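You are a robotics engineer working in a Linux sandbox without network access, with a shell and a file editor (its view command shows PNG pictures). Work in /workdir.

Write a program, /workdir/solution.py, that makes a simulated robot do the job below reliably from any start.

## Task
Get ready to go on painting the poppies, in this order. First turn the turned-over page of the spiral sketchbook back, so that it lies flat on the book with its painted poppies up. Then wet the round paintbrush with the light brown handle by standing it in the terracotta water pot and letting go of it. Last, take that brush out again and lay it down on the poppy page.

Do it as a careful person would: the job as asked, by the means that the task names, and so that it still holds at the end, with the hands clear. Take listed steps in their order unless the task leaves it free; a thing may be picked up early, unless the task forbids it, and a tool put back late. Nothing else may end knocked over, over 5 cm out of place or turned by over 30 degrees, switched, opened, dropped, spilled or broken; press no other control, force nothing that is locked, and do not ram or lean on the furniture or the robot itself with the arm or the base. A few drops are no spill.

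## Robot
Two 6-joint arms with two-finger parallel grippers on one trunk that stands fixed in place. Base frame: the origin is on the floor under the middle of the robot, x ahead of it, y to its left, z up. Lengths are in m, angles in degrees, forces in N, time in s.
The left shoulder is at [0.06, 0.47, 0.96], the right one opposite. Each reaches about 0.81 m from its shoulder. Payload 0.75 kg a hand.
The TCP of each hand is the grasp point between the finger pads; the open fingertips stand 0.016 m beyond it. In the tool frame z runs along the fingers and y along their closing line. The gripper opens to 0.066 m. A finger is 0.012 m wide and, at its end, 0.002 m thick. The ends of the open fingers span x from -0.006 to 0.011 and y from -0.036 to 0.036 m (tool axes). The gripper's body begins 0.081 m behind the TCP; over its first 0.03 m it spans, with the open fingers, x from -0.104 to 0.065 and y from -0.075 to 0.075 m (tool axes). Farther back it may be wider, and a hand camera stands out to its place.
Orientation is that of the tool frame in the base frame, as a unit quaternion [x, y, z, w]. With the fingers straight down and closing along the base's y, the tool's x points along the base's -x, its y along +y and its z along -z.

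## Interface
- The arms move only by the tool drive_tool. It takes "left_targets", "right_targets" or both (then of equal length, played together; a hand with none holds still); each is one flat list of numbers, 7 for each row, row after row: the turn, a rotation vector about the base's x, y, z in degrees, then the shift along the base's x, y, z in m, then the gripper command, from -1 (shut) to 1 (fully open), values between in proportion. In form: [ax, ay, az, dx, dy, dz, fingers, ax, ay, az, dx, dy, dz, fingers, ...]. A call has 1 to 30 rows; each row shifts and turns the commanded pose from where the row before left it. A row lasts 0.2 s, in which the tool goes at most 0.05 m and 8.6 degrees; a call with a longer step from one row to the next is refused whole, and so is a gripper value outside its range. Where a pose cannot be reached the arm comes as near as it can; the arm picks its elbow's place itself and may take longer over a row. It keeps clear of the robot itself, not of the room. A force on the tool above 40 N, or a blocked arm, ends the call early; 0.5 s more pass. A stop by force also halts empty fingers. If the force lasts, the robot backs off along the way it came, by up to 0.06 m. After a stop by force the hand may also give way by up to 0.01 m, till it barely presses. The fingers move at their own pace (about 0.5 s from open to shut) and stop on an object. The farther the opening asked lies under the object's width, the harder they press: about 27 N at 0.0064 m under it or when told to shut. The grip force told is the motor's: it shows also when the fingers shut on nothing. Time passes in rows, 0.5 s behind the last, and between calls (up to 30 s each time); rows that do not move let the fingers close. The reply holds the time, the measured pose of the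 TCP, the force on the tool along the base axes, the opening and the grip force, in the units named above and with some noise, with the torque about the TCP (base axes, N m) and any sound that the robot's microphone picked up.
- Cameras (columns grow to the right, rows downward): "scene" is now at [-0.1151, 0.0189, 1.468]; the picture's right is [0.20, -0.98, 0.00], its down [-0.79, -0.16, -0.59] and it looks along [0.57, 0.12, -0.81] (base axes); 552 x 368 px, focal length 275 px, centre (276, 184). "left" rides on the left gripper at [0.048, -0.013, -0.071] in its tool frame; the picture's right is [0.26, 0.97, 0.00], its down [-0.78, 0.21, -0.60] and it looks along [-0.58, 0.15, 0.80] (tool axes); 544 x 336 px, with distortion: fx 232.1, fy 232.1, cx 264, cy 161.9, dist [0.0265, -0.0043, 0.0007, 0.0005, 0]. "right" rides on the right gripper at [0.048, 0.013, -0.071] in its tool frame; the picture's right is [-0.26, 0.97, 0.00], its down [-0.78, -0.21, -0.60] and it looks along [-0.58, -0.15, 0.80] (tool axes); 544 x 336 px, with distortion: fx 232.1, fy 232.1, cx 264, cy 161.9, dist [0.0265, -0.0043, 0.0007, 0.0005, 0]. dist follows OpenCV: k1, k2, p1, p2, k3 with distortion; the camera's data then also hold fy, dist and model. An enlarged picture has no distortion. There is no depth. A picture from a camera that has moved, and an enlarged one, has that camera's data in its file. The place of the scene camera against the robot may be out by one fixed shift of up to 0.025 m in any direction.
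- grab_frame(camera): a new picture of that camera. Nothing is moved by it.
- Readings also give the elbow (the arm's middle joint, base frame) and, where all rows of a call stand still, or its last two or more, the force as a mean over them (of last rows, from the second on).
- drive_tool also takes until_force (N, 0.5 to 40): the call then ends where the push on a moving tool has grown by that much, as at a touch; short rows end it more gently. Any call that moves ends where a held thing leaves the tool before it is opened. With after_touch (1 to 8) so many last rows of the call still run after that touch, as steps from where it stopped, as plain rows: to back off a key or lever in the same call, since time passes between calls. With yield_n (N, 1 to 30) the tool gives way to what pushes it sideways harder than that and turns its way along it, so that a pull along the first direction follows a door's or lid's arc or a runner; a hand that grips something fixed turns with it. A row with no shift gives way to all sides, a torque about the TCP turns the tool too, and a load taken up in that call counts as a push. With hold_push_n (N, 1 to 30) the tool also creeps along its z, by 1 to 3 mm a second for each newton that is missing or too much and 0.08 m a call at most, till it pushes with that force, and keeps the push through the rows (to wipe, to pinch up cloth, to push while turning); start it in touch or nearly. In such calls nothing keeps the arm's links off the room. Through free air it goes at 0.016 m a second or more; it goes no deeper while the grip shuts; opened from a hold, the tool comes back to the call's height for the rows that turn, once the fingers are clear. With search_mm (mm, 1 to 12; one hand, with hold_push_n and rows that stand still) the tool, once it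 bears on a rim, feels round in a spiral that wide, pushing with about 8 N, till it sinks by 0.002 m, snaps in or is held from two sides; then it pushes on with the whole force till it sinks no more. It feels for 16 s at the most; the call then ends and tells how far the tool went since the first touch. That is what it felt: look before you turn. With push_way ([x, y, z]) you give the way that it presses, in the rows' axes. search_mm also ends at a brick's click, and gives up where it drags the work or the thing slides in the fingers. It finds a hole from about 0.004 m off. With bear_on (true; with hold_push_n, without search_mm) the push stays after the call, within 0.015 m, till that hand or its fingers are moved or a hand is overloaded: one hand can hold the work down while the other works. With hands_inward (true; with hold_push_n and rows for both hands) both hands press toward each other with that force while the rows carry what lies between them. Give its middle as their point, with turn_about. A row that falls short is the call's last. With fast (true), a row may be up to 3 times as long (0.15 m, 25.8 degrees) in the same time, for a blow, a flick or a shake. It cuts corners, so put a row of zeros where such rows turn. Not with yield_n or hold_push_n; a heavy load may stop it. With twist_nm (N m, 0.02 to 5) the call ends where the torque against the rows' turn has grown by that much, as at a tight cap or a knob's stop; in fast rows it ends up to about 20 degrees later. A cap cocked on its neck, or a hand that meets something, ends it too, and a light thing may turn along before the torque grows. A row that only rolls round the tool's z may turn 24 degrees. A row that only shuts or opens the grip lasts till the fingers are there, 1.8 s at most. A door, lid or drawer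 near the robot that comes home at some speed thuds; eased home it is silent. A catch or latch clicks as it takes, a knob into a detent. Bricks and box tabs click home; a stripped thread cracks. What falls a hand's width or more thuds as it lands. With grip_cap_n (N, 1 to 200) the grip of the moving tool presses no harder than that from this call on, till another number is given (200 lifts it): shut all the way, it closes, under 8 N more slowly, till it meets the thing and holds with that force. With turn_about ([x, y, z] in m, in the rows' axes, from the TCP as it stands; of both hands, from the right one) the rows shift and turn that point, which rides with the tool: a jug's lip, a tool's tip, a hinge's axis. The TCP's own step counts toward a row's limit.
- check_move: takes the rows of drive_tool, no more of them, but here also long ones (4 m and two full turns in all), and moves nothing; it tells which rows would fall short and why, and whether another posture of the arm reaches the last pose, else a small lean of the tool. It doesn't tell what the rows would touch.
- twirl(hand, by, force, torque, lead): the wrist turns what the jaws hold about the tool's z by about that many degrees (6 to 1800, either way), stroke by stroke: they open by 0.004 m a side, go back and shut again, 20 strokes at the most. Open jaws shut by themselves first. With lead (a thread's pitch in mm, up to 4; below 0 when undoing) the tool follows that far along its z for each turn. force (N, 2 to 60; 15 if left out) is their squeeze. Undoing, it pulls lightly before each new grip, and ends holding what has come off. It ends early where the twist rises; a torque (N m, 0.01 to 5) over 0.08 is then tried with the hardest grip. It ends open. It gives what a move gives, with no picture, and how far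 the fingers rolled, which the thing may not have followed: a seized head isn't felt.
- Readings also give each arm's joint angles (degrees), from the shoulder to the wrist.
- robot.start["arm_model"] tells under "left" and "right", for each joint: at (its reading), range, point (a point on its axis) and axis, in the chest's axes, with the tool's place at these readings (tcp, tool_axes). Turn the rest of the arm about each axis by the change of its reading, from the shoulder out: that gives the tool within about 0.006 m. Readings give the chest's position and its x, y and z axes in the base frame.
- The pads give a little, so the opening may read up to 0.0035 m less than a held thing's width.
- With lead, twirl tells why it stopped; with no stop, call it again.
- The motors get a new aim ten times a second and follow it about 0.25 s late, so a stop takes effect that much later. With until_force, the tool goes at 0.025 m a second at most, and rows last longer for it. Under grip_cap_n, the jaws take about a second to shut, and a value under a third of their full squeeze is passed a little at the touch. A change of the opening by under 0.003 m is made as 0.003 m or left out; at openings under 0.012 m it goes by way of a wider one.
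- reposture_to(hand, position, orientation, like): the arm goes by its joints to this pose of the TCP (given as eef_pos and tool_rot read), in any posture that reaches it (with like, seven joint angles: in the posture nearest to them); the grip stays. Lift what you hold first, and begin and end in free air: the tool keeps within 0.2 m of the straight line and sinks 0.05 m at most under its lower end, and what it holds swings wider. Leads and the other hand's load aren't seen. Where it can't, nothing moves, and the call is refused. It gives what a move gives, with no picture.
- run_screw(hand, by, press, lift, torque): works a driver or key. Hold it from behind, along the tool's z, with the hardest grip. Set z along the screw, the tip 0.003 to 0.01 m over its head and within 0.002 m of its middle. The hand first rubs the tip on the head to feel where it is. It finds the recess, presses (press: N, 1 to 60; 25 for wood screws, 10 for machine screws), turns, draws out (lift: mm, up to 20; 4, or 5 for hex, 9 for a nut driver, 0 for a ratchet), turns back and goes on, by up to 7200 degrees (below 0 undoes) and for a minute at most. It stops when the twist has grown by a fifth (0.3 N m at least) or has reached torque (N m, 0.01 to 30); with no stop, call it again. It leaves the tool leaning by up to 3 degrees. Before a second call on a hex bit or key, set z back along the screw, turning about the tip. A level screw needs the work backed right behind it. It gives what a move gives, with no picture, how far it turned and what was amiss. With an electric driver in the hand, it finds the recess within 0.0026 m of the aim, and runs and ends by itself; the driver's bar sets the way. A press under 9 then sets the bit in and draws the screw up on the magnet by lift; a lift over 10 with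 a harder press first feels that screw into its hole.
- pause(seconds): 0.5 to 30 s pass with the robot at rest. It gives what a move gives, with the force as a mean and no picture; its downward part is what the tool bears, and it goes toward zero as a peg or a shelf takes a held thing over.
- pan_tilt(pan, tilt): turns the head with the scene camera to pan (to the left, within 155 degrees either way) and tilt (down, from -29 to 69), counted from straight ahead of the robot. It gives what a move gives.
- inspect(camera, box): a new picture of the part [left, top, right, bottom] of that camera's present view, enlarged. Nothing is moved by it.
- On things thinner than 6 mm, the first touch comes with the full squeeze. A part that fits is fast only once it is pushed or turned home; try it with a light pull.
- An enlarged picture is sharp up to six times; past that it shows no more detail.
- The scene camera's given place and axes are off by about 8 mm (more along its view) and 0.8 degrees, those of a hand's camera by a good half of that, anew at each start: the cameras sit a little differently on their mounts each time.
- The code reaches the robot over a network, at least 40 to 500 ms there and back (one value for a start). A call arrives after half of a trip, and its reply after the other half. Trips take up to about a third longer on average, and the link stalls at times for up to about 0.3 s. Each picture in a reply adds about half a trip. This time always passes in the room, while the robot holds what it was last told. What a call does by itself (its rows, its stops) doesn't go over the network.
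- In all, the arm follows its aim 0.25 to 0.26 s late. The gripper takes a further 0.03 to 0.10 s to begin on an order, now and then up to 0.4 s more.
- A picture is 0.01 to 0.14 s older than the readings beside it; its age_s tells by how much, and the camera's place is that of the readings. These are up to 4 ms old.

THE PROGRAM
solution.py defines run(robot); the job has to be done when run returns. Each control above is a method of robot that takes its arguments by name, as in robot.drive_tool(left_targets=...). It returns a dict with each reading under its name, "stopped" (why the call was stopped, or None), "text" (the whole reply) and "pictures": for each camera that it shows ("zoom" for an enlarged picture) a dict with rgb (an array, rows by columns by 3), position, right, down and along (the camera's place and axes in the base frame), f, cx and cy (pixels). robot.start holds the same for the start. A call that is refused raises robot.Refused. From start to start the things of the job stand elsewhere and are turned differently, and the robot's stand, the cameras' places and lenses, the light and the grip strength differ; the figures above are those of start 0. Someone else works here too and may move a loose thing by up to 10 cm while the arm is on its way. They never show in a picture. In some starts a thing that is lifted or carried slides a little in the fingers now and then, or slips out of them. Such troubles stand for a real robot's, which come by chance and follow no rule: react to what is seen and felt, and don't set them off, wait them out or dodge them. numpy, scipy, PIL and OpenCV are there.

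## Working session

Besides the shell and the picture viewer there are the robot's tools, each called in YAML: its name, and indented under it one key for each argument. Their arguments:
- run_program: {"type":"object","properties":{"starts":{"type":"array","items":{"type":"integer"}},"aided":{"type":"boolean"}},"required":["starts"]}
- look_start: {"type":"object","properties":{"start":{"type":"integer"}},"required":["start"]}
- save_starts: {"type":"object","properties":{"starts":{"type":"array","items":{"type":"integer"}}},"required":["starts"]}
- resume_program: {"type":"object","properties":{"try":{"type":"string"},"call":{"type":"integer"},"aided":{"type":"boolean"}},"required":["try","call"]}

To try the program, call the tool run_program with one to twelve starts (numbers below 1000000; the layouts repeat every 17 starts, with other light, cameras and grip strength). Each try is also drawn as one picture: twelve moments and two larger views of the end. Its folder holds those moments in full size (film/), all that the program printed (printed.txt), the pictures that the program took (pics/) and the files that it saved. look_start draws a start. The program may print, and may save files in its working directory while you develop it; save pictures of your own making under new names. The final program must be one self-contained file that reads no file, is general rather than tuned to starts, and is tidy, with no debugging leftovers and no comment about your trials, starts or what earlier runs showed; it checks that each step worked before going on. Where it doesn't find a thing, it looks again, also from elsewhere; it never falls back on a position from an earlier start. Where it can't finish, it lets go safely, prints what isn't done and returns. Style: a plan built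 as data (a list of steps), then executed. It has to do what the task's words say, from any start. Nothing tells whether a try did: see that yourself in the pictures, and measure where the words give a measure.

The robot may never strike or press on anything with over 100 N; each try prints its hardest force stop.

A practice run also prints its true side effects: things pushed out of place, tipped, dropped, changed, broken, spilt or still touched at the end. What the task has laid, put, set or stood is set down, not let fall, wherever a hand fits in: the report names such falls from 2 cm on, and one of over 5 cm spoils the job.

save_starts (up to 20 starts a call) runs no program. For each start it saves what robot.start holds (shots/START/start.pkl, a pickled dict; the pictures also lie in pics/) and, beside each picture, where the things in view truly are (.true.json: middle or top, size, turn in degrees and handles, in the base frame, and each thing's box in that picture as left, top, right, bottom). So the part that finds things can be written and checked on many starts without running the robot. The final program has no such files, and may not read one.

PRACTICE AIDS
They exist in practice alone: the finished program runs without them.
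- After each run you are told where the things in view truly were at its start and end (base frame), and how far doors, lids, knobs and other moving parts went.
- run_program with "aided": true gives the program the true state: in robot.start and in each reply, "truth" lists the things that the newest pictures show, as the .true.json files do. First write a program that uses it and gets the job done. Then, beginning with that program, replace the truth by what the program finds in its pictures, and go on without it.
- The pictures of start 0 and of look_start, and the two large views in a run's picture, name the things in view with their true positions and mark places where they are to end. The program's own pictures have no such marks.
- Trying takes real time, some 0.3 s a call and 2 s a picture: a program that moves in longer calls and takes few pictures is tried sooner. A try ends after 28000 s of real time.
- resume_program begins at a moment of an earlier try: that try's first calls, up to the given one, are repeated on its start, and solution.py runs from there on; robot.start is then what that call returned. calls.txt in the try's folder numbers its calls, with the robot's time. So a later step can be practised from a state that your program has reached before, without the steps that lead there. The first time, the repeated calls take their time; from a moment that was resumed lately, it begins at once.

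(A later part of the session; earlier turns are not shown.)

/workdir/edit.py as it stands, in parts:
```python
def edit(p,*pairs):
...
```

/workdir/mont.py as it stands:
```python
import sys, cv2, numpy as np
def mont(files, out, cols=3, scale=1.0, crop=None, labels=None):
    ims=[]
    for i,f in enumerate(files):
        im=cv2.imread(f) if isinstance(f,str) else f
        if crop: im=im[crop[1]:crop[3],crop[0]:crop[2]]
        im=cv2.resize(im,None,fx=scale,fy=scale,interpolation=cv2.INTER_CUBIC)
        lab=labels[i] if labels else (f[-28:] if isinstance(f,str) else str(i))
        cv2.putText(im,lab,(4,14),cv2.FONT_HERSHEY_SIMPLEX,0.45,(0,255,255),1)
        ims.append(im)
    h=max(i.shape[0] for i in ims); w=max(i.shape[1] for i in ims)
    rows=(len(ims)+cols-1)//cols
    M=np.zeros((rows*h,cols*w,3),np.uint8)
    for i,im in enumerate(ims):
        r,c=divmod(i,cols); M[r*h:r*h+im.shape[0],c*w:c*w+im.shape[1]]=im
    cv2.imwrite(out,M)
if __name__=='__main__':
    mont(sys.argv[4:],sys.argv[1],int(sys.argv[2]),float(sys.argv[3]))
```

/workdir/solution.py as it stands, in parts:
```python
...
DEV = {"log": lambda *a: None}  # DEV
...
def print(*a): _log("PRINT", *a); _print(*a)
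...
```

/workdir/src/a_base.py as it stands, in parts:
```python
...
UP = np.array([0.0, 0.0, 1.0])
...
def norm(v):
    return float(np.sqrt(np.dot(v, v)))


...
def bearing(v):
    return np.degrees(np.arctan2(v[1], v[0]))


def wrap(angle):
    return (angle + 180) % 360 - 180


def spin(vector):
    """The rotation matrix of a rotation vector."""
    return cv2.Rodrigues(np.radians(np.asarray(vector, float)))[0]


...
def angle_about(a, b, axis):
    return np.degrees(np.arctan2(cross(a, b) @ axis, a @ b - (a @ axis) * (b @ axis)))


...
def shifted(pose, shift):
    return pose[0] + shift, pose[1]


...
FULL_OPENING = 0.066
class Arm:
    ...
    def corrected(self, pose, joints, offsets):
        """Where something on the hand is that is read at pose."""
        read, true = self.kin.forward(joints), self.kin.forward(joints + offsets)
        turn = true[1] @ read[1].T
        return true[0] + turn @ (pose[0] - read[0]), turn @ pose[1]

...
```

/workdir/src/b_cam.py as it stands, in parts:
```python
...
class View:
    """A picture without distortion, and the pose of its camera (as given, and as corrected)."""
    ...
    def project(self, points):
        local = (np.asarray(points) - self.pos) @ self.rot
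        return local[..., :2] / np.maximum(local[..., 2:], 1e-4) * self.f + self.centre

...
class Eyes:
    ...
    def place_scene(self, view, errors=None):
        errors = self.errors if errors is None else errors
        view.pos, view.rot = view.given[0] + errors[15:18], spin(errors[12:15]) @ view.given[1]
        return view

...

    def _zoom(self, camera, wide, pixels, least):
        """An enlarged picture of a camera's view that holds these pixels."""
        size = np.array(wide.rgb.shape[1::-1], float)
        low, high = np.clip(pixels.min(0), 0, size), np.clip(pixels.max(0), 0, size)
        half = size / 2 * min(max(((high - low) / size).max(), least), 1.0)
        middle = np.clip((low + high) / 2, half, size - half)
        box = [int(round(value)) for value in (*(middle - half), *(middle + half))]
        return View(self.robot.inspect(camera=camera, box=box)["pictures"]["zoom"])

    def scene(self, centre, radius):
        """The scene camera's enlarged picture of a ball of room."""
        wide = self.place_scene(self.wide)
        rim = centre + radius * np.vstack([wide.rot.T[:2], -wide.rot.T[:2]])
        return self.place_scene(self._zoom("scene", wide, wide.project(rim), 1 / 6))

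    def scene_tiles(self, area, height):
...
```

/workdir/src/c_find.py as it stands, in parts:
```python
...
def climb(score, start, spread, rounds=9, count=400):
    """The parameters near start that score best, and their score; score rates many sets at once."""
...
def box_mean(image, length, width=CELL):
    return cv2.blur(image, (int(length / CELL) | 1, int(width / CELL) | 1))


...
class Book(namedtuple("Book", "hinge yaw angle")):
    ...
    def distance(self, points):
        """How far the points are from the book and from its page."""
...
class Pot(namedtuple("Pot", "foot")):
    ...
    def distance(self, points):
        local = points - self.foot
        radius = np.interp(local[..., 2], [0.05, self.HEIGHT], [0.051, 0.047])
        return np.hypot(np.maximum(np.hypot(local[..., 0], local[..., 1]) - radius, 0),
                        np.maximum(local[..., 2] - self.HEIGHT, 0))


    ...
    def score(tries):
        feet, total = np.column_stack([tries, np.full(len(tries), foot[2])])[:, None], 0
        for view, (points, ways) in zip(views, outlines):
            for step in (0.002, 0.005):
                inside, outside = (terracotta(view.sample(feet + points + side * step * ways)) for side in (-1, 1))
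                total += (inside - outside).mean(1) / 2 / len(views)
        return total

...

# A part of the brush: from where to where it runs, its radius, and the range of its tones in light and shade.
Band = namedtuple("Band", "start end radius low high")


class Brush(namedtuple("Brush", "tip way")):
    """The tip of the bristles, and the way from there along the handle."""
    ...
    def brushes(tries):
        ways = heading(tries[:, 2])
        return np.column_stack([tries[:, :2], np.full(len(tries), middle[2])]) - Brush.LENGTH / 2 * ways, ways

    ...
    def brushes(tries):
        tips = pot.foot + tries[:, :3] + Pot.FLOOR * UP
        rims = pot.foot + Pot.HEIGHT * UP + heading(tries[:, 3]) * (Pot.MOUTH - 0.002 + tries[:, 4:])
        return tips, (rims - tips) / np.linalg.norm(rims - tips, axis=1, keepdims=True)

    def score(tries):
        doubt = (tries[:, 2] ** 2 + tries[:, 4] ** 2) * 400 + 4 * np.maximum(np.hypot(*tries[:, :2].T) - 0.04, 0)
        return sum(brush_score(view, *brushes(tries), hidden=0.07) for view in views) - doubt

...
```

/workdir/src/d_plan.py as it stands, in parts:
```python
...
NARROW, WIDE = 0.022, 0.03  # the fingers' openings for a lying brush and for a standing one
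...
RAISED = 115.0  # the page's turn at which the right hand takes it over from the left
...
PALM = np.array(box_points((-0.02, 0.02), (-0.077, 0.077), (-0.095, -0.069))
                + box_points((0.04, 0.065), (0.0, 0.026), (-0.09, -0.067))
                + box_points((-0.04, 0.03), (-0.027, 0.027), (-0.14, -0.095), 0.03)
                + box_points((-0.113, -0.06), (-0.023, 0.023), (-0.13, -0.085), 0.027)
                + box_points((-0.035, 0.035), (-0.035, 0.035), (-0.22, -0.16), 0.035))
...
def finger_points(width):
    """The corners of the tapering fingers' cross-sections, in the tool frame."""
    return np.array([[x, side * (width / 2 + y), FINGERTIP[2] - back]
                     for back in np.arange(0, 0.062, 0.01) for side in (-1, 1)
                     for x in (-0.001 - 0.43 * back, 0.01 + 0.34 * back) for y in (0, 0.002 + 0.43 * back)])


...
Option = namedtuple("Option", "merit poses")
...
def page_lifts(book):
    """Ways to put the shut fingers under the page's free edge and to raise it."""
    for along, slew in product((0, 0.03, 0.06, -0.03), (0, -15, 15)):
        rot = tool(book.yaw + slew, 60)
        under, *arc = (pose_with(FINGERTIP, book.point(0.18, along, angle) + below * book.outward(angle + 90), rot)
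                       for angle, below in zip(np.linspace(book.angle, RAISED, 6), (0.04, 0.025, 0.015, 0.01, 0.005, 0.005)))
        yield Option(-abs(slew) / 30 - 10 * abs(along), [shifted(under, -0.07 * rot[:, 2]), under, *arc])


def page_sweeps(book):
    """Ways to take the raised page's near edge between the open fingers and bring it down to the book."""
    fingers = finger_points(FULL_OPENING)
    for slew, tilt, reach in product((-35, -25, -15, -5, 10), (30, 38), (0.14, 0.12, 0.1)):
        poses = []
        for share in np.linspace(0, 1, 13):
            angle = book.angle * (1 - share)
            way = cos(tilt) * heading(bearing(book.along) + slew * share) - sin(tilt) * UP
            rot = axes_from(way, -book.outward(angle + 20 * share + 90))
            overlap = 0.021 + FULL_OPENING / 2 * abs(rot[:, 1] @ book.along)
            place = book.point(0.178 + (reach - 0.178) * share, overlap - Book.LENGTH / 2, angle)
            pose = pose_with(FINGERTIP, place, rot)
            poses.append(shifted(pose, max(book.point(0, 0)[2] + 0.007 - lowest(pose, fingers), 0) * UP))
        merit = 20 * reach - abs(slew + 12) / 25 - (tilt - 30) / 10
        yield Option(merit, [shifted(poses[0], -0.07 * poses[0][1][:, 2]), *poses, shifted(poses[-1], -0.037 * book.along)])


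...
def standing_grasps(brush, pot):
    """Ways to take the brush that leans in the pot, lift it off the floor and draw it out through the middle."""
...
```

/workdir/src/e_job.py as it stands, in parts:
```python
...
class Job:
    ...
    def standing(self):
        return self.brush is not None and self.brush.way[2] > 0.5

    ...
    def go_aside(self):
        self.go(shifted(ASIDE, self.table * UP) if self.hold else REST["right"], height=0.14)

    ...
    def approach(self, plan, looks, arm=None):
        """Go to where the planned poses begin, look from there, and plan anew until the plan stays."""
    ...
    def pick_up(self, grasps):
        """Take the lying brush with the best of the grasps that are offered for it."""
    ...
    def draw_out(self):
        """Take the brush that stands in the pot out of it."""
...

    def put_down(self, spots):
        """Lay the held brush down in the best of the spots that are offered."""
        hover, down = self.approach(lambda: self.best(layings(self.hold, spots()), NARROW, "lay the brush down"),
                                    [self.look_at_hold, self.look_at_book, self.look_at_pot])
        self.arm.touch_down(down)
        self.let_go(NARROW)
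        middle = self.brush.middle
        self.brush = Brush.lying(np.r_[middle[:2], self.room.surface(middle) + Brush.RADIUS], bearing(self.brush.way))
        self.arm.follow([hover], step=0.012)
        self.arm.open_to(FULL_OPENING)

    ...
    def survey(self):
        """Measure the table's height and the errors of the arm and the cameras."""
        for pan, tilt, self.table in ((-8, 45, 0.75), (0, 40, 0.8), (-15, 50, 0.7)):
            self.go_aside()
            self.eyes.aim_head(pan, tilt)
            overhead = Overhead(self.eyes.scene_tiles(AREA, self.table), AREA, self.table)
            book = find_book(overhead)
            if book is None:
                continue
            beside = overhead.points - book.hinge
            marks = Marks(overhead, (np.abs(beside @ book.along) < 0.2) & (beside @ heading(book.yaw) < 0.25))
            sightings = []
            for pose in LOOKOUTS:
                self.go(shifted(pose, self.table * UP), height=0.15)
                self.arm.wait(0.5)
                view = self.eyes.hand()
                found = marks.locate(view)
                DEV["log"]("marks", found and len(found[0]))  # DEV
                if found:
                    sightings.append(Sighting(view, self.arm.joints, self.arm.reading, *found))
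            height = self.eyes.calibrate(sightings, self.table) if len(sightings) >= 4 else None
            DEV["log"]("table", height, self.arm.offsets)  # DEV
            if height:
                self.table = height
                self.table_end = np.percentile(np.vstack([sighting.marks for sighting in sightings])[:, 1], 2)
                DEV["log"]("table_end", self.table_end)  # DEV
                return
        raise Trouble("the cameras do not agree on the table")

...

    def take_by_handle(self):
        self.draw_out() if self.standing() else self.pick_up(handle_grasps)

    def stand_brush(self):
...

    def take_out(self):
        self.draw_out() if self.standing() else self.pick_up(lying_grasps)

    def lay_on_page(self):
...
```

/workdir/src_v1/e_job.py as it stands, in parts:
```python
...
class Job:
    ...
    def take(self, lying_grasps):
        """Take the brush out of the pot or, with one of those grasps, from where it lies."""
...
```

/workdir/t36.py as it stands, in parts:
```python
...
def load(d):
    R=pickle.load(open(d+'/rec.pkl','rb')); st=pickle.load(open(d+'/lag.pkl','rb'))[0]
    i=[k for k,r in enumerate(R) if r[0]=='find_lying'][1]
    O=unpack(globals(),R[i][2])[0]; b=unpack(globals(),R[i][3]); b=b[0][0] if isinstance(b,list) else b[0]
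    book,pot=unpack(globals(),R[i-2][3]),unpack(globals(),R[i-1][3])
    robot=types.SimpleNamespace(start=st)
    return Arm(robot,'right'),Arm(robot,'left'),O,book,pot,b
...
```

```bash
cd /workdir; cat dev_inject.py; cat build.py; sed -n '/== raise/,$p' runs/022_start420019/log.txt | grep -v TEXT | cut -c1-170
```

```text
# ---------------------------------------------------------------- practice only: let the brush fall once
_INJ = {"step": None, "done": False, "kind": None}
_KINDS = KINDS
_log1 = DEV["log"]
def _log2(*a):
    _log1(*a)
    if a and a[0] == "==":
        _INJ["step"] = a[1]
        kind, job = _INJ["kind"], _INJ.get("job")
        if kind and isinstance(kind[1], str) and kind[0] in a[1] and not _INJ["done"]:
            _INJ["done"] = True; d = np.r_[kind[2], 0]
            if kind[1] == "book": job.room.book = job.room.book._replace(hinge=job.room.book.hinge + d)
            if "pot" in kind[1]: job.room.pot = Pot(job.room.pot.foot + d)
            if "brush" in kind[1]: job.brush = Brush(job.brush.tip + d, job.brush.way)
_init0 = Job.__init__
def _init1(self, robot): _init0(self, robot); _INJ["job"] = self
Job.__init__ = _init1
DEV["log"] = _log2
def _next_kind():
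    import os, glob
    path = "/tmp/inject_count"
    try:
        n = int(open(path).read()) if os.path.exists(path) else 0
        open(path, "w").write(str(n + 1))
    except OSError:
        n = int(abs(_INJ["job"].arm.robot.start["right_eef_pos"][0]) * 1e4)
    return _KINDS[n % len(_KINDS)]
_play2 = Arm._play
def _play3(self, aims, *a, **k):
    aims = list(aims)
    if _INJ["kind"] is None:
        _INJ["kind"] = _next_kind()
        _log("PRINT inject", _INJ["kind"])
    word, least, share = _INJ["kind"]
    if not _INJ["done"] and not isinstance(least, str) and self.side == "right" and word in (_INJ["step"] or "") and 0.0008 < self.width < 0.012 and len(aims) >= least:
        _INJ["done"] = True
        _play2(self, aims[:max(1, int(len(aims) * abs(share)))], still=0)
        if share > 0: self.grip = -0.5; _play2(self, [], still=3); self.grip = -1.0; _play2(self, [], still=3)
        self._aim_at(self.reading)
        raise Trouble("injected drop")
    return _play2(self, aims, *a, **k)
Arm._play = _play3
"""python3 build.py [dev]: joins src/ into solution.py."""
import sys,glob
text='\n'.join(open(f).read() for f in sorted(glob.glob('/workdir/src/*.py')))
if len(sys.argv)>1: text+=open('/workdir/dev_tail.py').read()
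if len(sys.argv)>2: text+=open('/workdir/dev_inject.py').read().replace('= KINDS','= '+sys.argv[2])
if len(sys.argv)<2: text=''.join(l for l in text.splitlines(True) if not l.rstrip().endswith('# DEV')).rstrip()+'\n'
compile(text,'solution.py','exec'); open('/workdir/solution.py','w').write(text); print(len(text.splitlines()),'lines')
  65.3 #39  == raise the poppy page with the left hand
  76.4 #40    l open_to 0 -> 0.0
  83.2 #41    l settle miss [ 0.5 -0.4  2. ] turn 0.5 lead [ 0.1  1.1  0.6  0.2 -0.2 -0.2] q [  -0.   16.  141.   90.   57. -154.]
  83.2 #42  find_book [7] hinge [435.1  62.5 756.4] yaw -61.0 ang 150.5 [0.0, 0.82, 0.0, 0.71, 0.0, 0.0, 1.62] 
  89.0 #43    l follow miss [-0.8 -0.3  0.9] w 0.0 F [-12.7   6.8   1.8]
  89.0 #43    l settle miss [-0.8 -0.3  0.9] turn 0.4 lead [ 0.1  1.1 -0.6 -0.2 -0.2  0.2] q [  24.   14.  120.   91.   43. -124.]
  89.0 #44  find_book [8] hinge [435.1  62.9 756.4] yaw -61.3 ang 115.8 [0.27, 0.82, 0.0, 0.0, 0.0, 0.0, 1.5] 
  89.0 #44  == bring the page down with the right hand
 100.1 #46    r settle miss [ 1.5 -2.3 -2.1] turn 0.2 lead [ 0.1  1.1 -0.6 -0.2 -0.2 -0.2] q [ 88.  22.  99. -73.  51. -94.]
 102.0 #47    r follow miss [ 0.2 -0.9 -2.4] w 65.9 F [ -3.4 -13.1   3.4]
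 107.0 #48    r follow miss [-0.7 -2.3 -0.3] w 65.9 F [-5.7 -8.4  6.3]
 109.0 #49    r follow miss [-0.1 -2.1 -0.8] w 65.9 F [-5.4 -9.5  6.4]
 111.4 #51    r settle miss [ 0.   0.6 -0.2] turn 0.2 lead [ 0.1 -1.1  0.6  0.2  0.6 -0.2] q [  62.   34.  118. -110.   46.   38.]
 114.5 #52      HEARD heard: thud
 114.5 #52    r follow miss [-0.2  0.  -1.7] w 65.9 F [  4.9   9.  -11.2]
 116.1 #53    r follow miss [ 0.7 -0.2 -1.1] w 65.9 F [ 4.3  9.8 -9.7]
 123.6 #55    r open_to 66 -> 65.9
 131.8 #63  find_book [9] hinge [437.4  63.5 756.4] yaw -61.5 ang 0.0 [0.48, 0.84, 0.43, 0.84, 0.0, 0.0] 
 131.8 #63  find_pot [10] foot [ 399.4 -294.9  745.4] [0.97, 0.14, 0.22] 
 131.8 #63  find_lying [11] mid [ 554.9 -243.7  748.9] az 0.2 el 0.0 score 0.567 rivals [0.1860000044107437, 0.17299999296665192]
 131.8 #64  fit_standing [12] mid [ 421.6 -263.4  833.4] az 9.8 el 73.4 score 0.077 
 131.8 #64  fit_lying [13] mid [ 554.9 -243.7  748.9] az 0.2 el 0.0 score 0.567 
 131.8 #64  == lay the brush ready to be taken by its handle
 143.0 #65    r open_to 66 -> 65.9
 149.4 #67    r settle miss [ 0.1 -1.7 -1.4] turn 0.3 lead [-0.1  1.5 -0.7  0.2  0.2 -0.2] q [24. 44. 62.  3. 74. 25.]
 149.4 #68  find_pot [14] foot [ 399.6 -294.8  745.4] [0.98, 0.98, 0.12] 
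 149.4 #70  fit_lying [15] mid [ 553.4 -243.8  748.9] az 0.0 el 0.0 score 1.165 
 152.7 #71    r open_to 22 -> 22.2
 154.8 #72    r follow miss [ 2.7 -1.   2.5] w 22.2 F [3.3 0.6 5.1]
 155.9 #73    down 13.0000 [-2.8  0.9 10.1] F [4.8 0.5 5.1]
 156.9 #74    down 9.9415 [-3.4  0.8  6. ] F [-2.3 -1.7  4.3]
 157.9 #75    down 7.4415 [-3.1  1.2  4. ] F [1.9 1.3 4.9]
 159.0 #76    down 4.9415 [-3.3  1.   1.5] F [1.6 0.  5.2]
 159.9 #77    down 2.4415 [-3.3  1.2  0.7] F [ 0.2 -0.8  7.3]
 160.9 #78    down -0.0585 [-3.2  1.3  0.6] F [ 2.4  1.1 10.6]
 162.0 #79    rest [-3.2  1.3  0.6] F [0.4 1.5 9.7]
 163.5 #80    r open_to 0 -> 5.8
 165.9 #81    r follow miss [ 0.7 -1.8 -1.2] w 5.8 F [ 0.2  0.  -8.2]
 173.5 #83    r settle miss [0.6 0.1 1.3] turn 0.3 lead [-0.2  1.2  0.6  0.2  0.2 -0.1] q [ 23.  47.  60.   2.  73. -96.]
 173.5 #85  fit_held [16] mid [-6.6  0.  13.2] az 180.0 el -0.6 score 0.524 given 0.480 [-0.2  2.8  2.8 -0.7]
 173.5 #86  find_book [17] hinge [437.7  63.3 756.4] yaw -61.6 ang 0.0 [0.45, 0.82, 0.0, 0.0, 0.0, 0.82] 
 173.5 #87  find_pot [18] foot [ 399.6 -294.7  745.4] [0.98, 0.99, 0.13] 
 178.8 #88    r follow miss [-0.1  0.  -0.9] w 5.8 F [3.4 0.6 4.7]
 179.8 #89    down 13.0000 [ 0.1 -0.1 13.5] F [4.1 1.5 4.8]
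 180.8 #90    down 8.0000 [-0.4 -0.4  8.4] F [3.5 1.3 4.4]
 181.9 #91    down 5.5000 [-1.5 -0.9  4.5] F [-8.7 -3.9  4.2]
 182.9 #92    down 3.0000 [-1.3 -0.9  2.5] F [-3.5 -0.4  4.4]
 183.9 #93    down 0.5000 [-0.6 -0.7  1.2] F [0.3 0.2 5.2]
 185.0 #94    down -2.0000 [-0.1 -0.5 -0.4] F [2.6 0.3 7.7]
 186.1 #95    down -4.5000 [ 0.2 -0.4 -0.4] F [-7.4 -3.4 11. ]
 187.1 #96    down -7.0000 [ 0.6 -0.1 -0.2] F [-15.5  -5.9  11.5]
 188.2 #97    rest [ 0.9  0.  -0.2] F [-8.3 -4.3  9.4]
 189.6 #98    r open_to 22 -> 21.3
 192.0 #99    r follow miss [-1.1  0.5 -1.3] w 21.8 F [ 3.8  1.2 -7.7]
 193.8 #100   r open_to 66 -> 65.9
 193.8 #101 find_pot [19] foot [ 399.8 -294.9  745.4] [0.98, 0.99, 0.13] 
 193.8 #103 fit_lying [20] mid [ 561.9 -245.2  748.9] az 119.5 el 0.0 score 1.080 
 193.8 #103 == take the brush by its handle
 196.8 #104   r open_to 66 -> 65.9
 200.1 #106   r settle miss [ 0.4 -0.6  1.2] turn 0.5 lead [-0.1  1.3  0.6 -0.2 -0.2 -0.2] q [ 37.  48.  57. -18.  78. -77.]
 200.1 #107 find_pot [21] foot [ 399.6 -295.   745.4] [0.97, 0.15, 0.12] 
 200.1 #109 fit_lying [22] mid [ 561.8 -245.5  748.9] az 119.2 el 0.0 score 0.959 
 203.2 #110   r open_to 22 -> 22.4
 205.2 #111   r follow miss [-0.3 -0.1  0.3] w 22.4 F [2.5 2.4 5.1]
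 206.2 #112   down 13.0000 [-0.3 -0.3 13.4] F [2.2 3.2 4.9]
 207.3 #113   down 8.0000 [-0.3 -0.6  8.8] F [2.9 2.7 3.8]
 208.4 #114   down 5.5000 [-1.9 -1.5  3.5] F [-11.2  -8.5   4.6]
 209.4 #115   down 3.0000 [-1.9 -1.8  1.7] F [-16.9 -11.9   6.6]
 210.5 #116   down 0.5000 [ 0.1 -1.   1.9] F [-6.4 -4.3  7.5]
 211.6 #117   down -2.0000 [ 1.1 -0.4  2. ] F [-20.4 -14.4   8.1]
 212.6 #118   rest [ 1.2 -0.4  2. ] F [-13.1  -9.5   5.6]
 214.1 #119   r open_to 0 -> 3.5
 216.7 #120   r follow miss [-1.  -0.  -0.1] w 3.5 F [-0.7 -0.2 -7.7]
 216.7 #122 fit_held [23] mid [51.2 -2.8 38.3] az 180.0 el -22.5 score 0.471 given 0.356 [-2.4  1.   2.5 -2.8]
 216.7 #122 == stand the brush in the pot and let go of it
 222.8 #123   r settle miss [1.  0.5 2.9] turn 0.6 lead [-0.1  1.1  0.6  0.2 -0.2 -0.2] q [  9. -12. 131.  71.  43. -97.]
 222.8 #125 fit_held [24] mid [54.4 -1.7 34.9] az 180.0 el -19.5 score 0.702 given 0.472 [ 3.   1.7 -1.4  1. ]
 222.8 #126 find_pot [25] foot [ 399.5 -294.8  745.4] [0.95, 0.14, 0.12] 
 228.5 #127   r follow miss [-0.4 -1.  -1.4] w 3.5 F [-11.9  -5.   -0.4]
 231.1 #129   r settle miss [-0.5 -0.3  0.1] turn 0.3 lead [-0.1 -0.6  0.2  0.4 -0.3 -0.7] q [ 22.  10. 120.  41.  30. -68.]
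 231.1 #130 find_pot [26] foot [ 399.3 -294.3  745.4] [0.78, 0.16, 0.78] 
 233.0 #131   r open_to 30 -> 29.6
 235.0 #132   r follow miss [ 1.6  0.3 -2.3] w 29.6 F [12.6  5.8 -4. ]
 236.4 #133   r open_to 66 -> 65.6
 239.2 #135 find_pot [27] foot [ 398.7 -294.2  745.4] [0.76, 0.17, 0.13] 
 239.2 #137 fit_standing [28] mid [ 408.4 -281.7  812.2] az 55.0 el 43.9 score 0.690 
 239.2 #137 == take the brush out again
 243.9 #138   r settle miss [-1.3 -0.8 -1.8] turn 0.2 lead [ 0.1  1.1 -0.6 -0.2  0.2  0.2] q [ 24.   6. 115.  22.  39. -43.]
 243.9 #139 find_pot [29] foot [ 398.7 -294.3  745.4] [0.86, 0.17, 0.15] 
 243.9 #141 fit_standing [30] mid [ 409.7 -281.1  812.4] az 55.1 el 43.6 score 0.691 
 247.8 #142   r open_to 30 -> 29.6
 249.8 #143   r follow miss [-1.2 -0.8 -1.3] w 29.6 F [-10.3  -5.8   2.5]
 249.8 #143   r settle miss [-1.2 -0.8 -1.3] turn 0.0 lead [ 0.1  1.1 -0.6  0.2 -0.2 -0.2] q [ 25.  14. 114.  24.  33. -45.]
 251.2 #144   r open_to 0 -> 3.2
 254.8 #145   r follow miss [ 0.2  0.4 -1.3] w 3.2 F [ 1.3 -0.7 -9.1]
 254.8 #147 fit_held [31] mid [65.8  0.  30.6] az -180.0 el -20.0 score 0.584 given 0.527 [-1.8  1.3  1.1  1.5]
 254.8 #147 == lay the brush on the poppy page
 262.8 #148   r settle miss [-0.1 -1.4 -3.7] turn 0.2 lead [ 0.1  1.1 -0.6 -0.2  0.2 -0.2] q [  56.   41.   69.  -17.   59. -115.]
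 262.8 #150 fit_held [32] mid [65.8  0.  30.6] az -180.0 el -20.0 score 0.066 given 0.046 [-27.9   9.6  -0.3  -6.4]
 262.8 #151 find_book [33] hinge [438.4  62.5 756.4] yaw -61.8 ang 0.0 [0.46, 0.61, 0.0, 0.0, 0.0, 0.0] 
 262.8 #152 find_pot [34] foot [ 398.7 -293.9  745.4] [0.75, 0.73, 0.12] 
 267.8 #153   r follow miss [-0.3 -0.3 -1.3] w 3.2 F [1.6 3.3 5.4]
 268.8 #154   down 13.0000 [-0.  -0.3 14.8] F [1.3 3.7 5.1]
 269.8 #155   down 8.0000 [-0.2 -0.4  9.3] F [-0.1  0.   4.2]
 270.8 #156   down 5.5000 [-0.1 -0.1  6.9] F [0.8 2.5 4.6]
 271.8 #157   down 3.0000 [ 0.  -0.2  4.3] F [-1.2 -1.4  4.6]
 272.8 #158   down 0.5000 [0.5 0.3 4.3] F [-1.2 -0.3  6.7]
 273.8 #159   down -2.0000 [1.4 0.3 3.9] F [ 1.4  5.5 10.2]
 274.8 #160   rest [1.4 0.3 3.9] F [-0.6  1.9  9.8]
 276.2 #161   r open_to 22 -> 21.9
 278.4 #162   r follow miss [-1.5 -1.3 -1.3] w 22.2 F [ 0.5 -1.1 -8.7]
 280.0 #163   r open_to 66 -> 65.9
 281.3 #164   r open_to 66 -> 65.9
 291.2 #172 find_book [35] hinge [435.7  59.5 756.4] yaw -60.5 ang 0.0 [0.0, 0.83, 0.0, 0.83, 0.0, 0.0] 
 291.2 #172 find_pot [36] foot [ 399.7 -294.9  745.4] [0.97, 0.13, 0.22] 
 291.2 #172 find_lying [37] mid [501.9 -38.5 748.9] az 179.1 el 0.0 score 0.442 rivals [0.1679999977350235, 0.12700000405311584]
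 291.2 #173 fit_standing [38] mid [ 421.6 -262.6  833.5] az 5.7 el 74.0 score 0.079 
 291.2 #173 fit_lying [39] mid [491.8 -38.2 763.4] az 179.1 el 0.0 score 0.463 
 291.2 #173 PRINT Done: the page is turned back, and the wetted brush lies on it.
```

```bash
cd /workdir; python3 build.py; awk 'length>118 {print FILENAME": "FNR": "length": "$0}' solution.py; python3 - <<'E'
import ast,re,collections
src=open('/workdir/solution.py').read()
t=ast.parse(src)
names=set()
for n in ast.walk(t):
    if isinstance(n,(ast.FunctionDef,ast.ClassDef)): names.add(n.name)
    if isinstance(n,ast.Name) and isinstance(n.ctx,ast.Store): names.add(n.id)
    if isinstance(n,ast.Attribute) and isinstance(n.ctx,ast.Store): names.add(n.attr)
    if isinstance(n,ast.alias): names.add(n.asname or n.name)
    if isinstance(n,ast.arg): names.add(n.arg)
w=collections.Counter(re.findall(r'\w+',src))
print([n for n in names if w[n]<2])
for f in ast.walk(t):
    if isinstance(f,ast.FunctionDef):
        st={n.id for n in ast.walk(f) if isinstance(n,ast.Name) and isinstance(n.ctx,ast.Store)}|{a.arg for a in f.args.args}
        ld={n.id for n in ast.walk(f) if isinstance(n,ast.Name) and isinstance(n.ctx,ast.Load)}
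        u=st-ld-{'_','self'}
        if u: print(f.name,u)
E
grep -c "# DEV" src/*.py; cat edit.py
```

```text
1581 lines
solution.py: 261: 124:             self.lead = np.clip(self.lead + 5 * miss, np.minimum(-self.FRICTION, pushed), np.maximum(self.FRICTION, pushed))
solution.py: 443: 120:             if best > 0.55 and 0 < i < columns - 1 and 0 < j < rows - 1 and best >= fit[j - 1:j + 2, i - 1:i + 2].max():
solution.py: 502: 120:         view.pos, view.rot = self.arm.corrected((pos + rot @ errors[9:12], rot @ spin(errors[6:9])), joints, errors[:6])
solution.py: 528: 125:         return [self.place_scene(self._zoom("scene", wide, low + span * [[i - 0.03, j - 0.03], [i + 1.03, j + 1.03]], 1 / 6))
solution.py: 881: 119:             gain = box_mean(stripe + 0.2 * layer, band.end - band.start) * np.clip(band.end - band.start, 0.025, 0.045)
solution.py: 908: 127:     best, score = max((climb(score, start, [0.003, 0.003, 0.002, 2, 0.002]) for start in tries[np.argsort(-score(tries))[:4]]),
solution.py: 926: 123:     tries = np.array([[turn, slide, 0, 0] for turn in np.arange(-80, 81, 1.0) for slide in np.arange(-0.04, 0.041, 0.004)])
solution.py: 942: 120:     return list(product(*(np.linspace(low, high, 1 + int(np.ceil((high - low) / step))) for low, high in (xs, ys, zs))))
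solution.py: 1009: 120:         self.overhead, self.table, self.table_end, self.book, self.pot = overhead, overhead.height, table_end, book, pot
solution.py: 1037: 120:         """The better options that the arm can carry out clear of the pot, the book and the table's end, the best first.
solution.py: 1050: 121:             gap = min(self.gap(palm), palm[..., 1].min() - self.table_end, self.pot.distance(fingers).min(), beside_book)
solution.py: 1065: 125:                        for angle, below in zip(np.linspace(book.angle, RAISED, 6), (0.04, 0.025, 0.015, 0.01, 0.005, 0.005)))
solution.py: 1083: 124:         yield Option(merit, [shifted(poses[0], -0.07 * poses[0][1][:, 2]), *poses, shifted(poses[-1], -0.037 * book.along)])
solution.py: 1138: 121:     halfway = [(-20 - 20 * norm(spot.middle - goal.middle) - abs(wrap(bearing(spot.way) - bearing(goal.way))) / 10, spot)
solution.py: 1261: 125:         body = np.vstack([PALM, finger_points(FULL_OPENING), *([self.hold.points] if self.hold and arm is self.arm else [])])
solution.py: 1409: 122:         hover, down = self.approach(lambda: self.best(grasps(self.brush), NARROW, "take the brush"), [self.look_at_brush])
solution.py: 1418: 120:             lambda: self.best(standing_grasps(self.brush, self.room.pot), WIDE, "take the brush"), [self.look_at_brush])
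solution.py: 1492: 119:         hover, astride, *sweep, away = self.best(page_sweeps(self.room.book), FULL_OPENING, "turn the page", caution=0)
['run']
src/a_base.py:3
src/b_cam.py:1
src/c_find.py:5
src/d_plan.py:0
src/e_job.py:5
def edit(p,*pairs):
    s=open(p).read()
    for a,b in pairs:
        if isinstance(a,tuple):
            i=s.index(a[0]); j=s.index(a[1],i); s=s[:i]+b+s[j:]
        else:
            assert s.count(a)==1,(p,a,s.count(a)); s=s.replace(a,b)
    open(p,'w').write(s)
```

```bash
cd /workdir; cat dev.py | head -60; python3 - <<'E'
import pickle,cv2,numpy as np
ims=[]
for s in (420019,518888,3001):
    rec=pickle.load(open(f'/workdir/runs/022_start{s}/rec.pkl','rb'))
    h=[r for r in rec if r[0]=='fit_held'][-1]
    row=[]
    for v in h[2][0]:
        im=cv2.imdecode(v[3],1)[...,::-1]; row.append(cv2.resize(im,(544,336)))
    ims.append(np.hstack(row))
cv2.imwrite('/workdir/view/held_page.png',np.vstack(ims))
E
```

```text
"""Offline helpers: load the program's parts and the logged surveys."""
import pickle, time, types, glob, os
import numpy as np, cv2
from PIL import Image
from mont import mont
def source(parts=None):
    files=sorted(glob.glob('/workdir/src/*.py'))
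    if parts: files=[f for f in files if os.path.basename(f)[0] in parts]
    return '\n'.join(open(f).read() for f in files)
def load_src(g,parts=None):
    exec(compile(source(parts),'joined','exec'),g)
    open('/tmp/joined.py','w').write(source(parts))
STARTS=[0,1,3,4,5,6,7,9,10,12,13,16]
def mkview(g,d):
    v=g['View'].__new__(g['View']); v.__dict__.update(d); return v
def survey(g,s,run='006'):
    d=pickle.load(open(f'/workdir/runs/{run}_start{s}/log.pkl','rb'))
    robot=types.SimpleNamespace(start=d['start'])
    arm=g['Arm'](robot,'right'); eyes=g['Eyes'](robot,arm); eyes.wide=mkview(g,d['wide'])
    tiles=[mkview(g,t) for t in d['tiles']]; hands=[(mkview(g,v),j,r) for v,j,r in d['hands']]
    truth={t['name']:t for t in d['start'].get('truth',[])} if isinstance(d['start'].get('truth'),list) else d['start'].get('truth')
    return arm,eyes,tiles,hands,truth
def show(ims,out='view/a.png',cols=3,scale=1.0,labels=None):
    def c(i):
        i=np.asarray(i)
        if i.dtype==bool: i=i*255
        i=np.clip(i,0,255).astype(np.uint8)
        return np.ascontiguousarray(np.dstack([i]*3) if i.ndim==2 else i[...,::-1])
    mont([c(i) for i in ims],'/workdir/'+out,cols,scale,labels=[str(l) for l in labels] if labels is not None else None)
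AREA=((0.25,1.15),(-0.75,0.35))
def calibrated(g,s):
    arm,eyes,tiles,hands,truth=survey(g,s)
    eyes.errors,h=pickle.load(open('/workdir/cal.pkl','rb'))[s]; arm.offsets=eyes.errors[:6]
    tiles=[eyes.place_scene(t) for t in tiles]; hv=[eyes.place_hand(v,j) for v,j,r in hands]
    return arm,eyes,tiles,hv,truth,h
def crop(view,centre,half,size=400,draw=None):
    """A square crop round a 3-D point, with 3-D points drawn."""
    c=view.project(np.array(centre)); r=half*view.f[0]/np.linalg.norm(np.array(centre)-view.pos); k=size/(2*r)
    M=np.array([[k,0,size/2-k*c[0]],[0,k,size/2-k*c[1]]])
    im=cv2.warpAffine(view.rgb,M,(size,size),flags=cv2.INTER_CUBIC)
    if draw is not None:
        for p in view.project(np.array(draw).reshape(-1,3)):
            q=(p*k+M[:,2]); cv2.circle(im,(int(q[0]*16),int(q[1]*16)),16,(0,255,0),-1,cv2.LINE_AA,4)
    return im
def best_view(views,p):
    def m(v):
        q=v.project(np.array(p)); h,w=v.rgb.shape[:2]; return min(q[0],q[1],w-q[0],h-q[1])
    return max(views,key=m)
def unpack(g,x):
    if isinstance(x,tuple) and len(x) and isinstance(x[0],str):
        if x[0]=='View':
            v=g[x[1]].__new__(g[x[1]]); v.__dict__.update(x[2]); v.rgb=cv2.imdecode(x[3],-1)
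            if x[1]=='Overhead':
                v.rgb=v.rgb.astype(np.float32); v.points=v.on_plane(np.indices(v.rgb.shape[:2])[::-1].transpose(1,2,0),v.height)
            return v
        if x[0]=='nt': return g[x[1]](*x[2])
        if x[0]=='tuple': return tuple(unpack(g,i) for i in x[1])
    if isinstance(x,list): return [unpack(g,i) for i in x]
    return x
def records(g,run,name=None):
```

View /workdir/view/held_page.png

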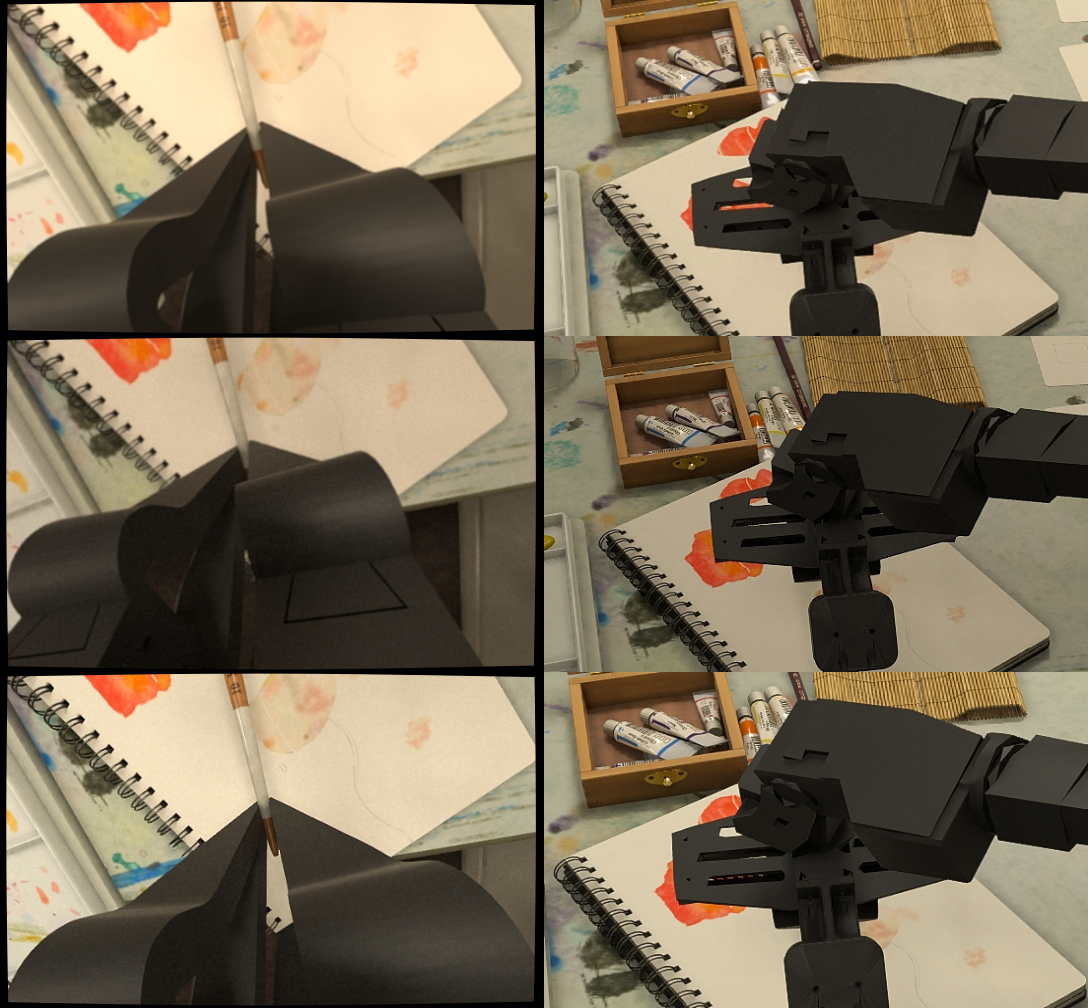

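```bash
cd /workdir; cp -r src src_v2; python3 - <<'E'
from edit import edit
edit('src/a_base.py',
("""            self.lead = np.clip(self.lead + 5 * miss, np.minimum(-self.FRICTION, pushed), np.maximum(self.FRICTION, pushed))
""","""            self.lead = np.clip(self.lead + 5 * miss,
                                np.minimum(-self.FRICTION, pushed), np.maximum(self.FRICTION, pushed))
"""))
edit('src/b_cam.py',
("""            if best > 0.55 and 0 < i < columns - 1 and 0 < j < rows - 1 and best >= fit[j - 1:j + 2, i - 1:i + 2].max():
""","""            inside = 0 < i < columns - 1 and 0 < j < rows - 1
            if best > 0.55 and inside and best >= fit[j - 1:j + 2, i - 1:i + 2].max():
"""),
("""        view.pos, view.rot = self.arm.corrected((pos + rot @ errors[9:12], rot @ spin(errors[6:9])), joints, errors[:6])
""","""        mounted = pos + rot @ errors[9:12], rot @ spin(errors[6:9])
        view.pos, view.rot = self.arm.corrected(mounted, joints, errors[:6])
"""),
("""        return [self.place_scene(self._zoom("scene", wide, low + span * [[i - 0.03, j - 0.03], [i + 1.03, j + 1.03]], 1 / 6))
                for i, j in product(*map(range, counts))]
""","""        return [self._zoom(wide, low + span * [[i - 0.03, j - 0.03], [i + 1.03, j + 1.03]])
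                for i, j in product(*map(range, counts))]
"""),
('''    def _zoom(self, camera, wide, pixels, least):
        """An enlarged picture of a camera's view that holds these pixels."""
''','''    def _zoom(self, wide, pixels):
        """An enlarged picture that holds these pixels of the scene camera's wide view."""
'''),
("min(max(((high - low) / size).max(), least), 1.0)","np.clip(((high - low) / size).max(), 1 / 6, 1.0)"),
("""        return View(self.robot.inspect(camera=camera, box=box)["pictures"]["zoom"])
""","""        return self.place_scene(View(self.robot.inspect(camera="scene", box=box)["pictures"]["zoom"]))
"""),
("""        return self.place_scene(self._zoom("scene", wide, wide.project(rim), 1 / 6))
""","""        return self._zoom(wide, wide.project(rim))
"""))
edit('src/c_find.py',
('''# A part of the brush: from where to where it runs, its radius, and the range of its tones in light and shade.
Band = namedtuple("Band", "start end radius low high")
''','''class Band(namedtuple("Band", "start end radius low high")):
    """A part of the brush: where it runs, its radius, and the range of its tones in light and shade."""
'''),
("""            gain = box_mean(stripe + 0.2 * layer, band.end - band.start) * np.clip(band.end - band.start, 0.025, 0.045)
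""","""            length = band.end - band.start
            gain = box_mean(stripe + 0.2 * layer, length) * np.clip(length, 0.025, 0.045)
"""),
("""    best, score = max((climb(score, start, [0.003, 0.003, 0.002, 2, 0.002]) for start in tries[np.argsort(-score(tries))[:4]]),
                      key=itemgetter(1))
    return Brush(*(part[0] for part in brushes(best[None]))), score
""","""    fits = [climb(score, start, [0.003, 0.003, 0.002, 2, 0.002]) for start in tries[np.argsort(-score(tries))[:4]]]
    best, top = max(fits, key=itemgetter(1))
    return Brush(*(part[0] for part in brushes(best[None]))), top
"""),
("""    tries = np.array([[turn, slide, 0, 0] for turn in np.arange(-80, 81, 1.0) for slide in np.arange(-0.04, 0.041, 0.004)])
""","""    tries = np.array(list(product(np.arange(-80, 81, 1.0), np.arange(-0.04, 0.041, 0.004), [0], [0])))
"""))
edit('src/d_plan.py',
("""    return list(product(*(np.linspace(low, high, 1 + int(np.ceil((high - low) / step))) for low, high in (xs, ys, zs))))
""","""    ticks = (np.linspace(low, high, 1 + int(np.ceil((high - low) / step))) for low, high in (xs, ys, zs))
    return list(product(*ticks))
"""),
("""        self.overhead, self.table, self.table_end, self.book, self.pot = overhead, overhead.height, table_end, book, pot
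""","""        self.overhead, self.table, self.table_end = overhead, overhead.height, table_end
        self.book, self.pot = book, pot
"""),
('''"""The better options that the arm can carry out clear of the pot, the book and the table's end, the best first.''',
 '''"""The better options that keep clear of the pot, the book and the table's end, the best first.'''),
("""            gap = min(self.gap(palm), palm[..., 1].min() - self.table_end, self.pot.distance(fingers).min(), beside_book)
""","""            from_end = palm[..., 1].min() - self.table_end
            gap = min(self.gap(palm), from_end, self.pot.distance(fingers).min(), beside_book)
"""),
("""    for along, slew in product((0, 0.03, 0.06, -0.03), (0, -15, 15)):
""","""    angles, belows = np.linspace(book.angle, RAISED, 6), (0.04, 0.025, 0.015, 0.01, 0.005, 0.005)
    for along, slew in product((0, 0.03, 0.06, -0.03), (0, -15, 15)):
"""),
("""for angle, below in zip(np.linspace(book.angle, RAISED, 6), (0.04, 0.025, 0.015, 0.01, 0.005, 0.005)))""","""for angle, below in zip(angles, belows))"""),
("""        merit = 20 * reach - abs(slew + 12) / 25 - (tilt - 30) / 10
        yield Option(merit, [shifted(poses[0], -0.07 * poses[0][1][:, 2]), *poses, shifted(poses[-1], -0.037 * book.along)])
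""","""        hover, away = shifted(poses[0], -0.07 * poses[0][1][:, 2]), shifted(poses[-1], -0.037 * book.along)
        yield Option(20 * reach - abs(slew + 12) / 25 - (tilt - 30) / 10, [hover, *poses, away])
"""),
("""    halfway = [(-20 - 20 * norm(spot.middle - goal.middle) - abs(wrap(bearing(spot.way) - bearing(goal.way))) / 10, spot)
""","""    halfway = [(-20 - 20 * norm(spot.middle - goal.middle) - abs(angle_about(spot.way, goal.way, UP)) / 10, spot)
"""))
edit('src/e_job.py',
("""        body = np.vstack([PALM, finger_points(FULL_OPENING), *([self.hold.points] if self.hold and arm is self.arm else [])])
""","""        load = [self.hold.points] if self.hold and arm is self.arm else []
        body = np.vstack([PALM, finger_points(FULL_OPENING), *load])
"""),
("""        hover, down = self.approach(lambda: self.best(grasps(self.brush), NARROW, "take the brush"), [self.look_at_brush])
""","""        hover, down = self.approach(lambda: self.best(grasps(self.brush), NARROW, "take the brush"),
                                    [self.look_at_brush])
"""),
("""            lambda: self.best(standing_grasps(self.brush, self.room.pot), WIDE, "take the brush"), [self.look_at_brush])
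""","""            lambda: self.best(standing_grasps(self.brush, self.room.pot), WIDE, "take the brush"),
            [self.look_at_brush])
"""),
("""        hover, astride, *sweep, away = self.best(page_sweeps(self.room.book), FULL_OPENING, "turn the page", caution=0)
""","""        hover, astride, *sweep, away = self.best(
            page_sweeps(self.room.book), FULL_OPENING, "turn the page", caution=0)
"""),
("""    def take_by_handle(self):
        self.draw_out() if self.standing() else self.pick_up(handle_grasps)
""","""    def take_by_handle(self):
        self.take(handle_grasps)
"""),
("""    def take_out(self):
        self.draw_out() if self.standing() else self.pick_up(lying_grasps)
""","""    def take_out(self):
        self.take(lying_grasps)
"""),
("""    def put_down(self, spots):
""","""    def take(self, grasps):
        \"\"\"Take the brush from the pot, or with one of the grasps from where it lies.\"\"\"
        if self.standing():
            self.draw_out()
        else:
            self.pick_up(grasps)

    def put_down(self, spots):
"""),
("""        for pan, tilt, self.table in ((-8, 45, 0.75), (0, 40, 0.8), (-15, 50, 0.7)):
            self.go_aside()
""","""        for pan, tilt, guess in ((-8, 45, 0.75), (0, 40, 0.8), (-15, 50, 0.7)):
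            self.table = guess
            self.go_aside()
"""))
E
python3 build.py; awk 'length>118 {print FILENAME": "FNR": "length": "$0}' solution.py; grep -n "_zoom" solution.py; grep -n "DEV" src/*.py | cut -c1-200
```

```text
1601 lines
508:    def _zoom(self, wide, pixels):
521:        return self._zoom(wide, wide.project(rim))
531:        return [self._zoom(wide, low + span * [[i - 0.03, j - 0.03], [i + 1.03, j + 1.03]])
src/a_base.py:167:        self.force = get("ft_force")  # DEV
src/a_base.py:275:            DEV["log"]("  down", aimed * 1000, (self.pose[0] - pose[0]) * 1000, "F", self.force)  # DEV
src/a_base.py:278:        DEV["log"]("  rest", (self.pose[0] - pose[0]) * 1000, "F", self.force)  # DEV
src/b_cam.py:296:        DEV["log"]("misfit", misfit, "errors", fit.x[:count], "play", np.abs(fit.x[count:]).max(), "fingers", misses(fit.x)[:8])  # DEV
src/c_find.py:144:    DEV["book"] = [round(f[0], 2) for f in fits]  # DEV
src/c_find.py:151:    DEV["book"] += [round(both, 2)]  # DEV
src/c_find.py:211:    DEV["pot"] = [round(f[1], 2) for f in fits]  # DEV
src/c_find.py:312:    DEV["rivals"] = sorted((round(f[1], 3) for f in fits), reverse=True)[1:3]  # DEV
src/c_find.py:351:    DEV["held"] = best, as_given, changed  # DEV
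src/e_job.py:298:                DEV["log"]("marks", found and len(found[0]))  # DEV
src/e_job.py:302:            DEV["log"]("table", height, self.arm.offsets)  # DEV
src/e_job.py:306:                DEV["log"]("table_end", self.table_end)  # DEV
src/e_job.py:397:                    DEV["log"]("==", step.name)  # DEV
src/e_job.py:414:DEV = {"log": lambda *a: None}  # DEV
```

```bash
cd /workdir; python3 build.py; grep -n -iE "DEV|debug|start [0-9]|trial|open\(|pickle|truth" solution.py; md5sum solution.py; python3 -c "
import random
random.seed(5)
ls=[2,3,6,10,11,13,15,0,1,4,5,7, 8,9,12,14,16,2,3,6,10,11,13,15]
s=[17*random.randrange(100,58000)+l for l in ls]
print(s[:12]);print(s[12:])"
```

```text
1601 lines
104373acf672c1d20248ccdabe5fae9d  solution.py
[695676, 286283, 828127, 401142, 887632, 770946, 939248, 826013, 728128, 592216, 34005, 937948]
[520463, 866210, 279169, 724741, 59482, 176445, 127826, 415911, 524290, 969249, 276416, 425916]
```

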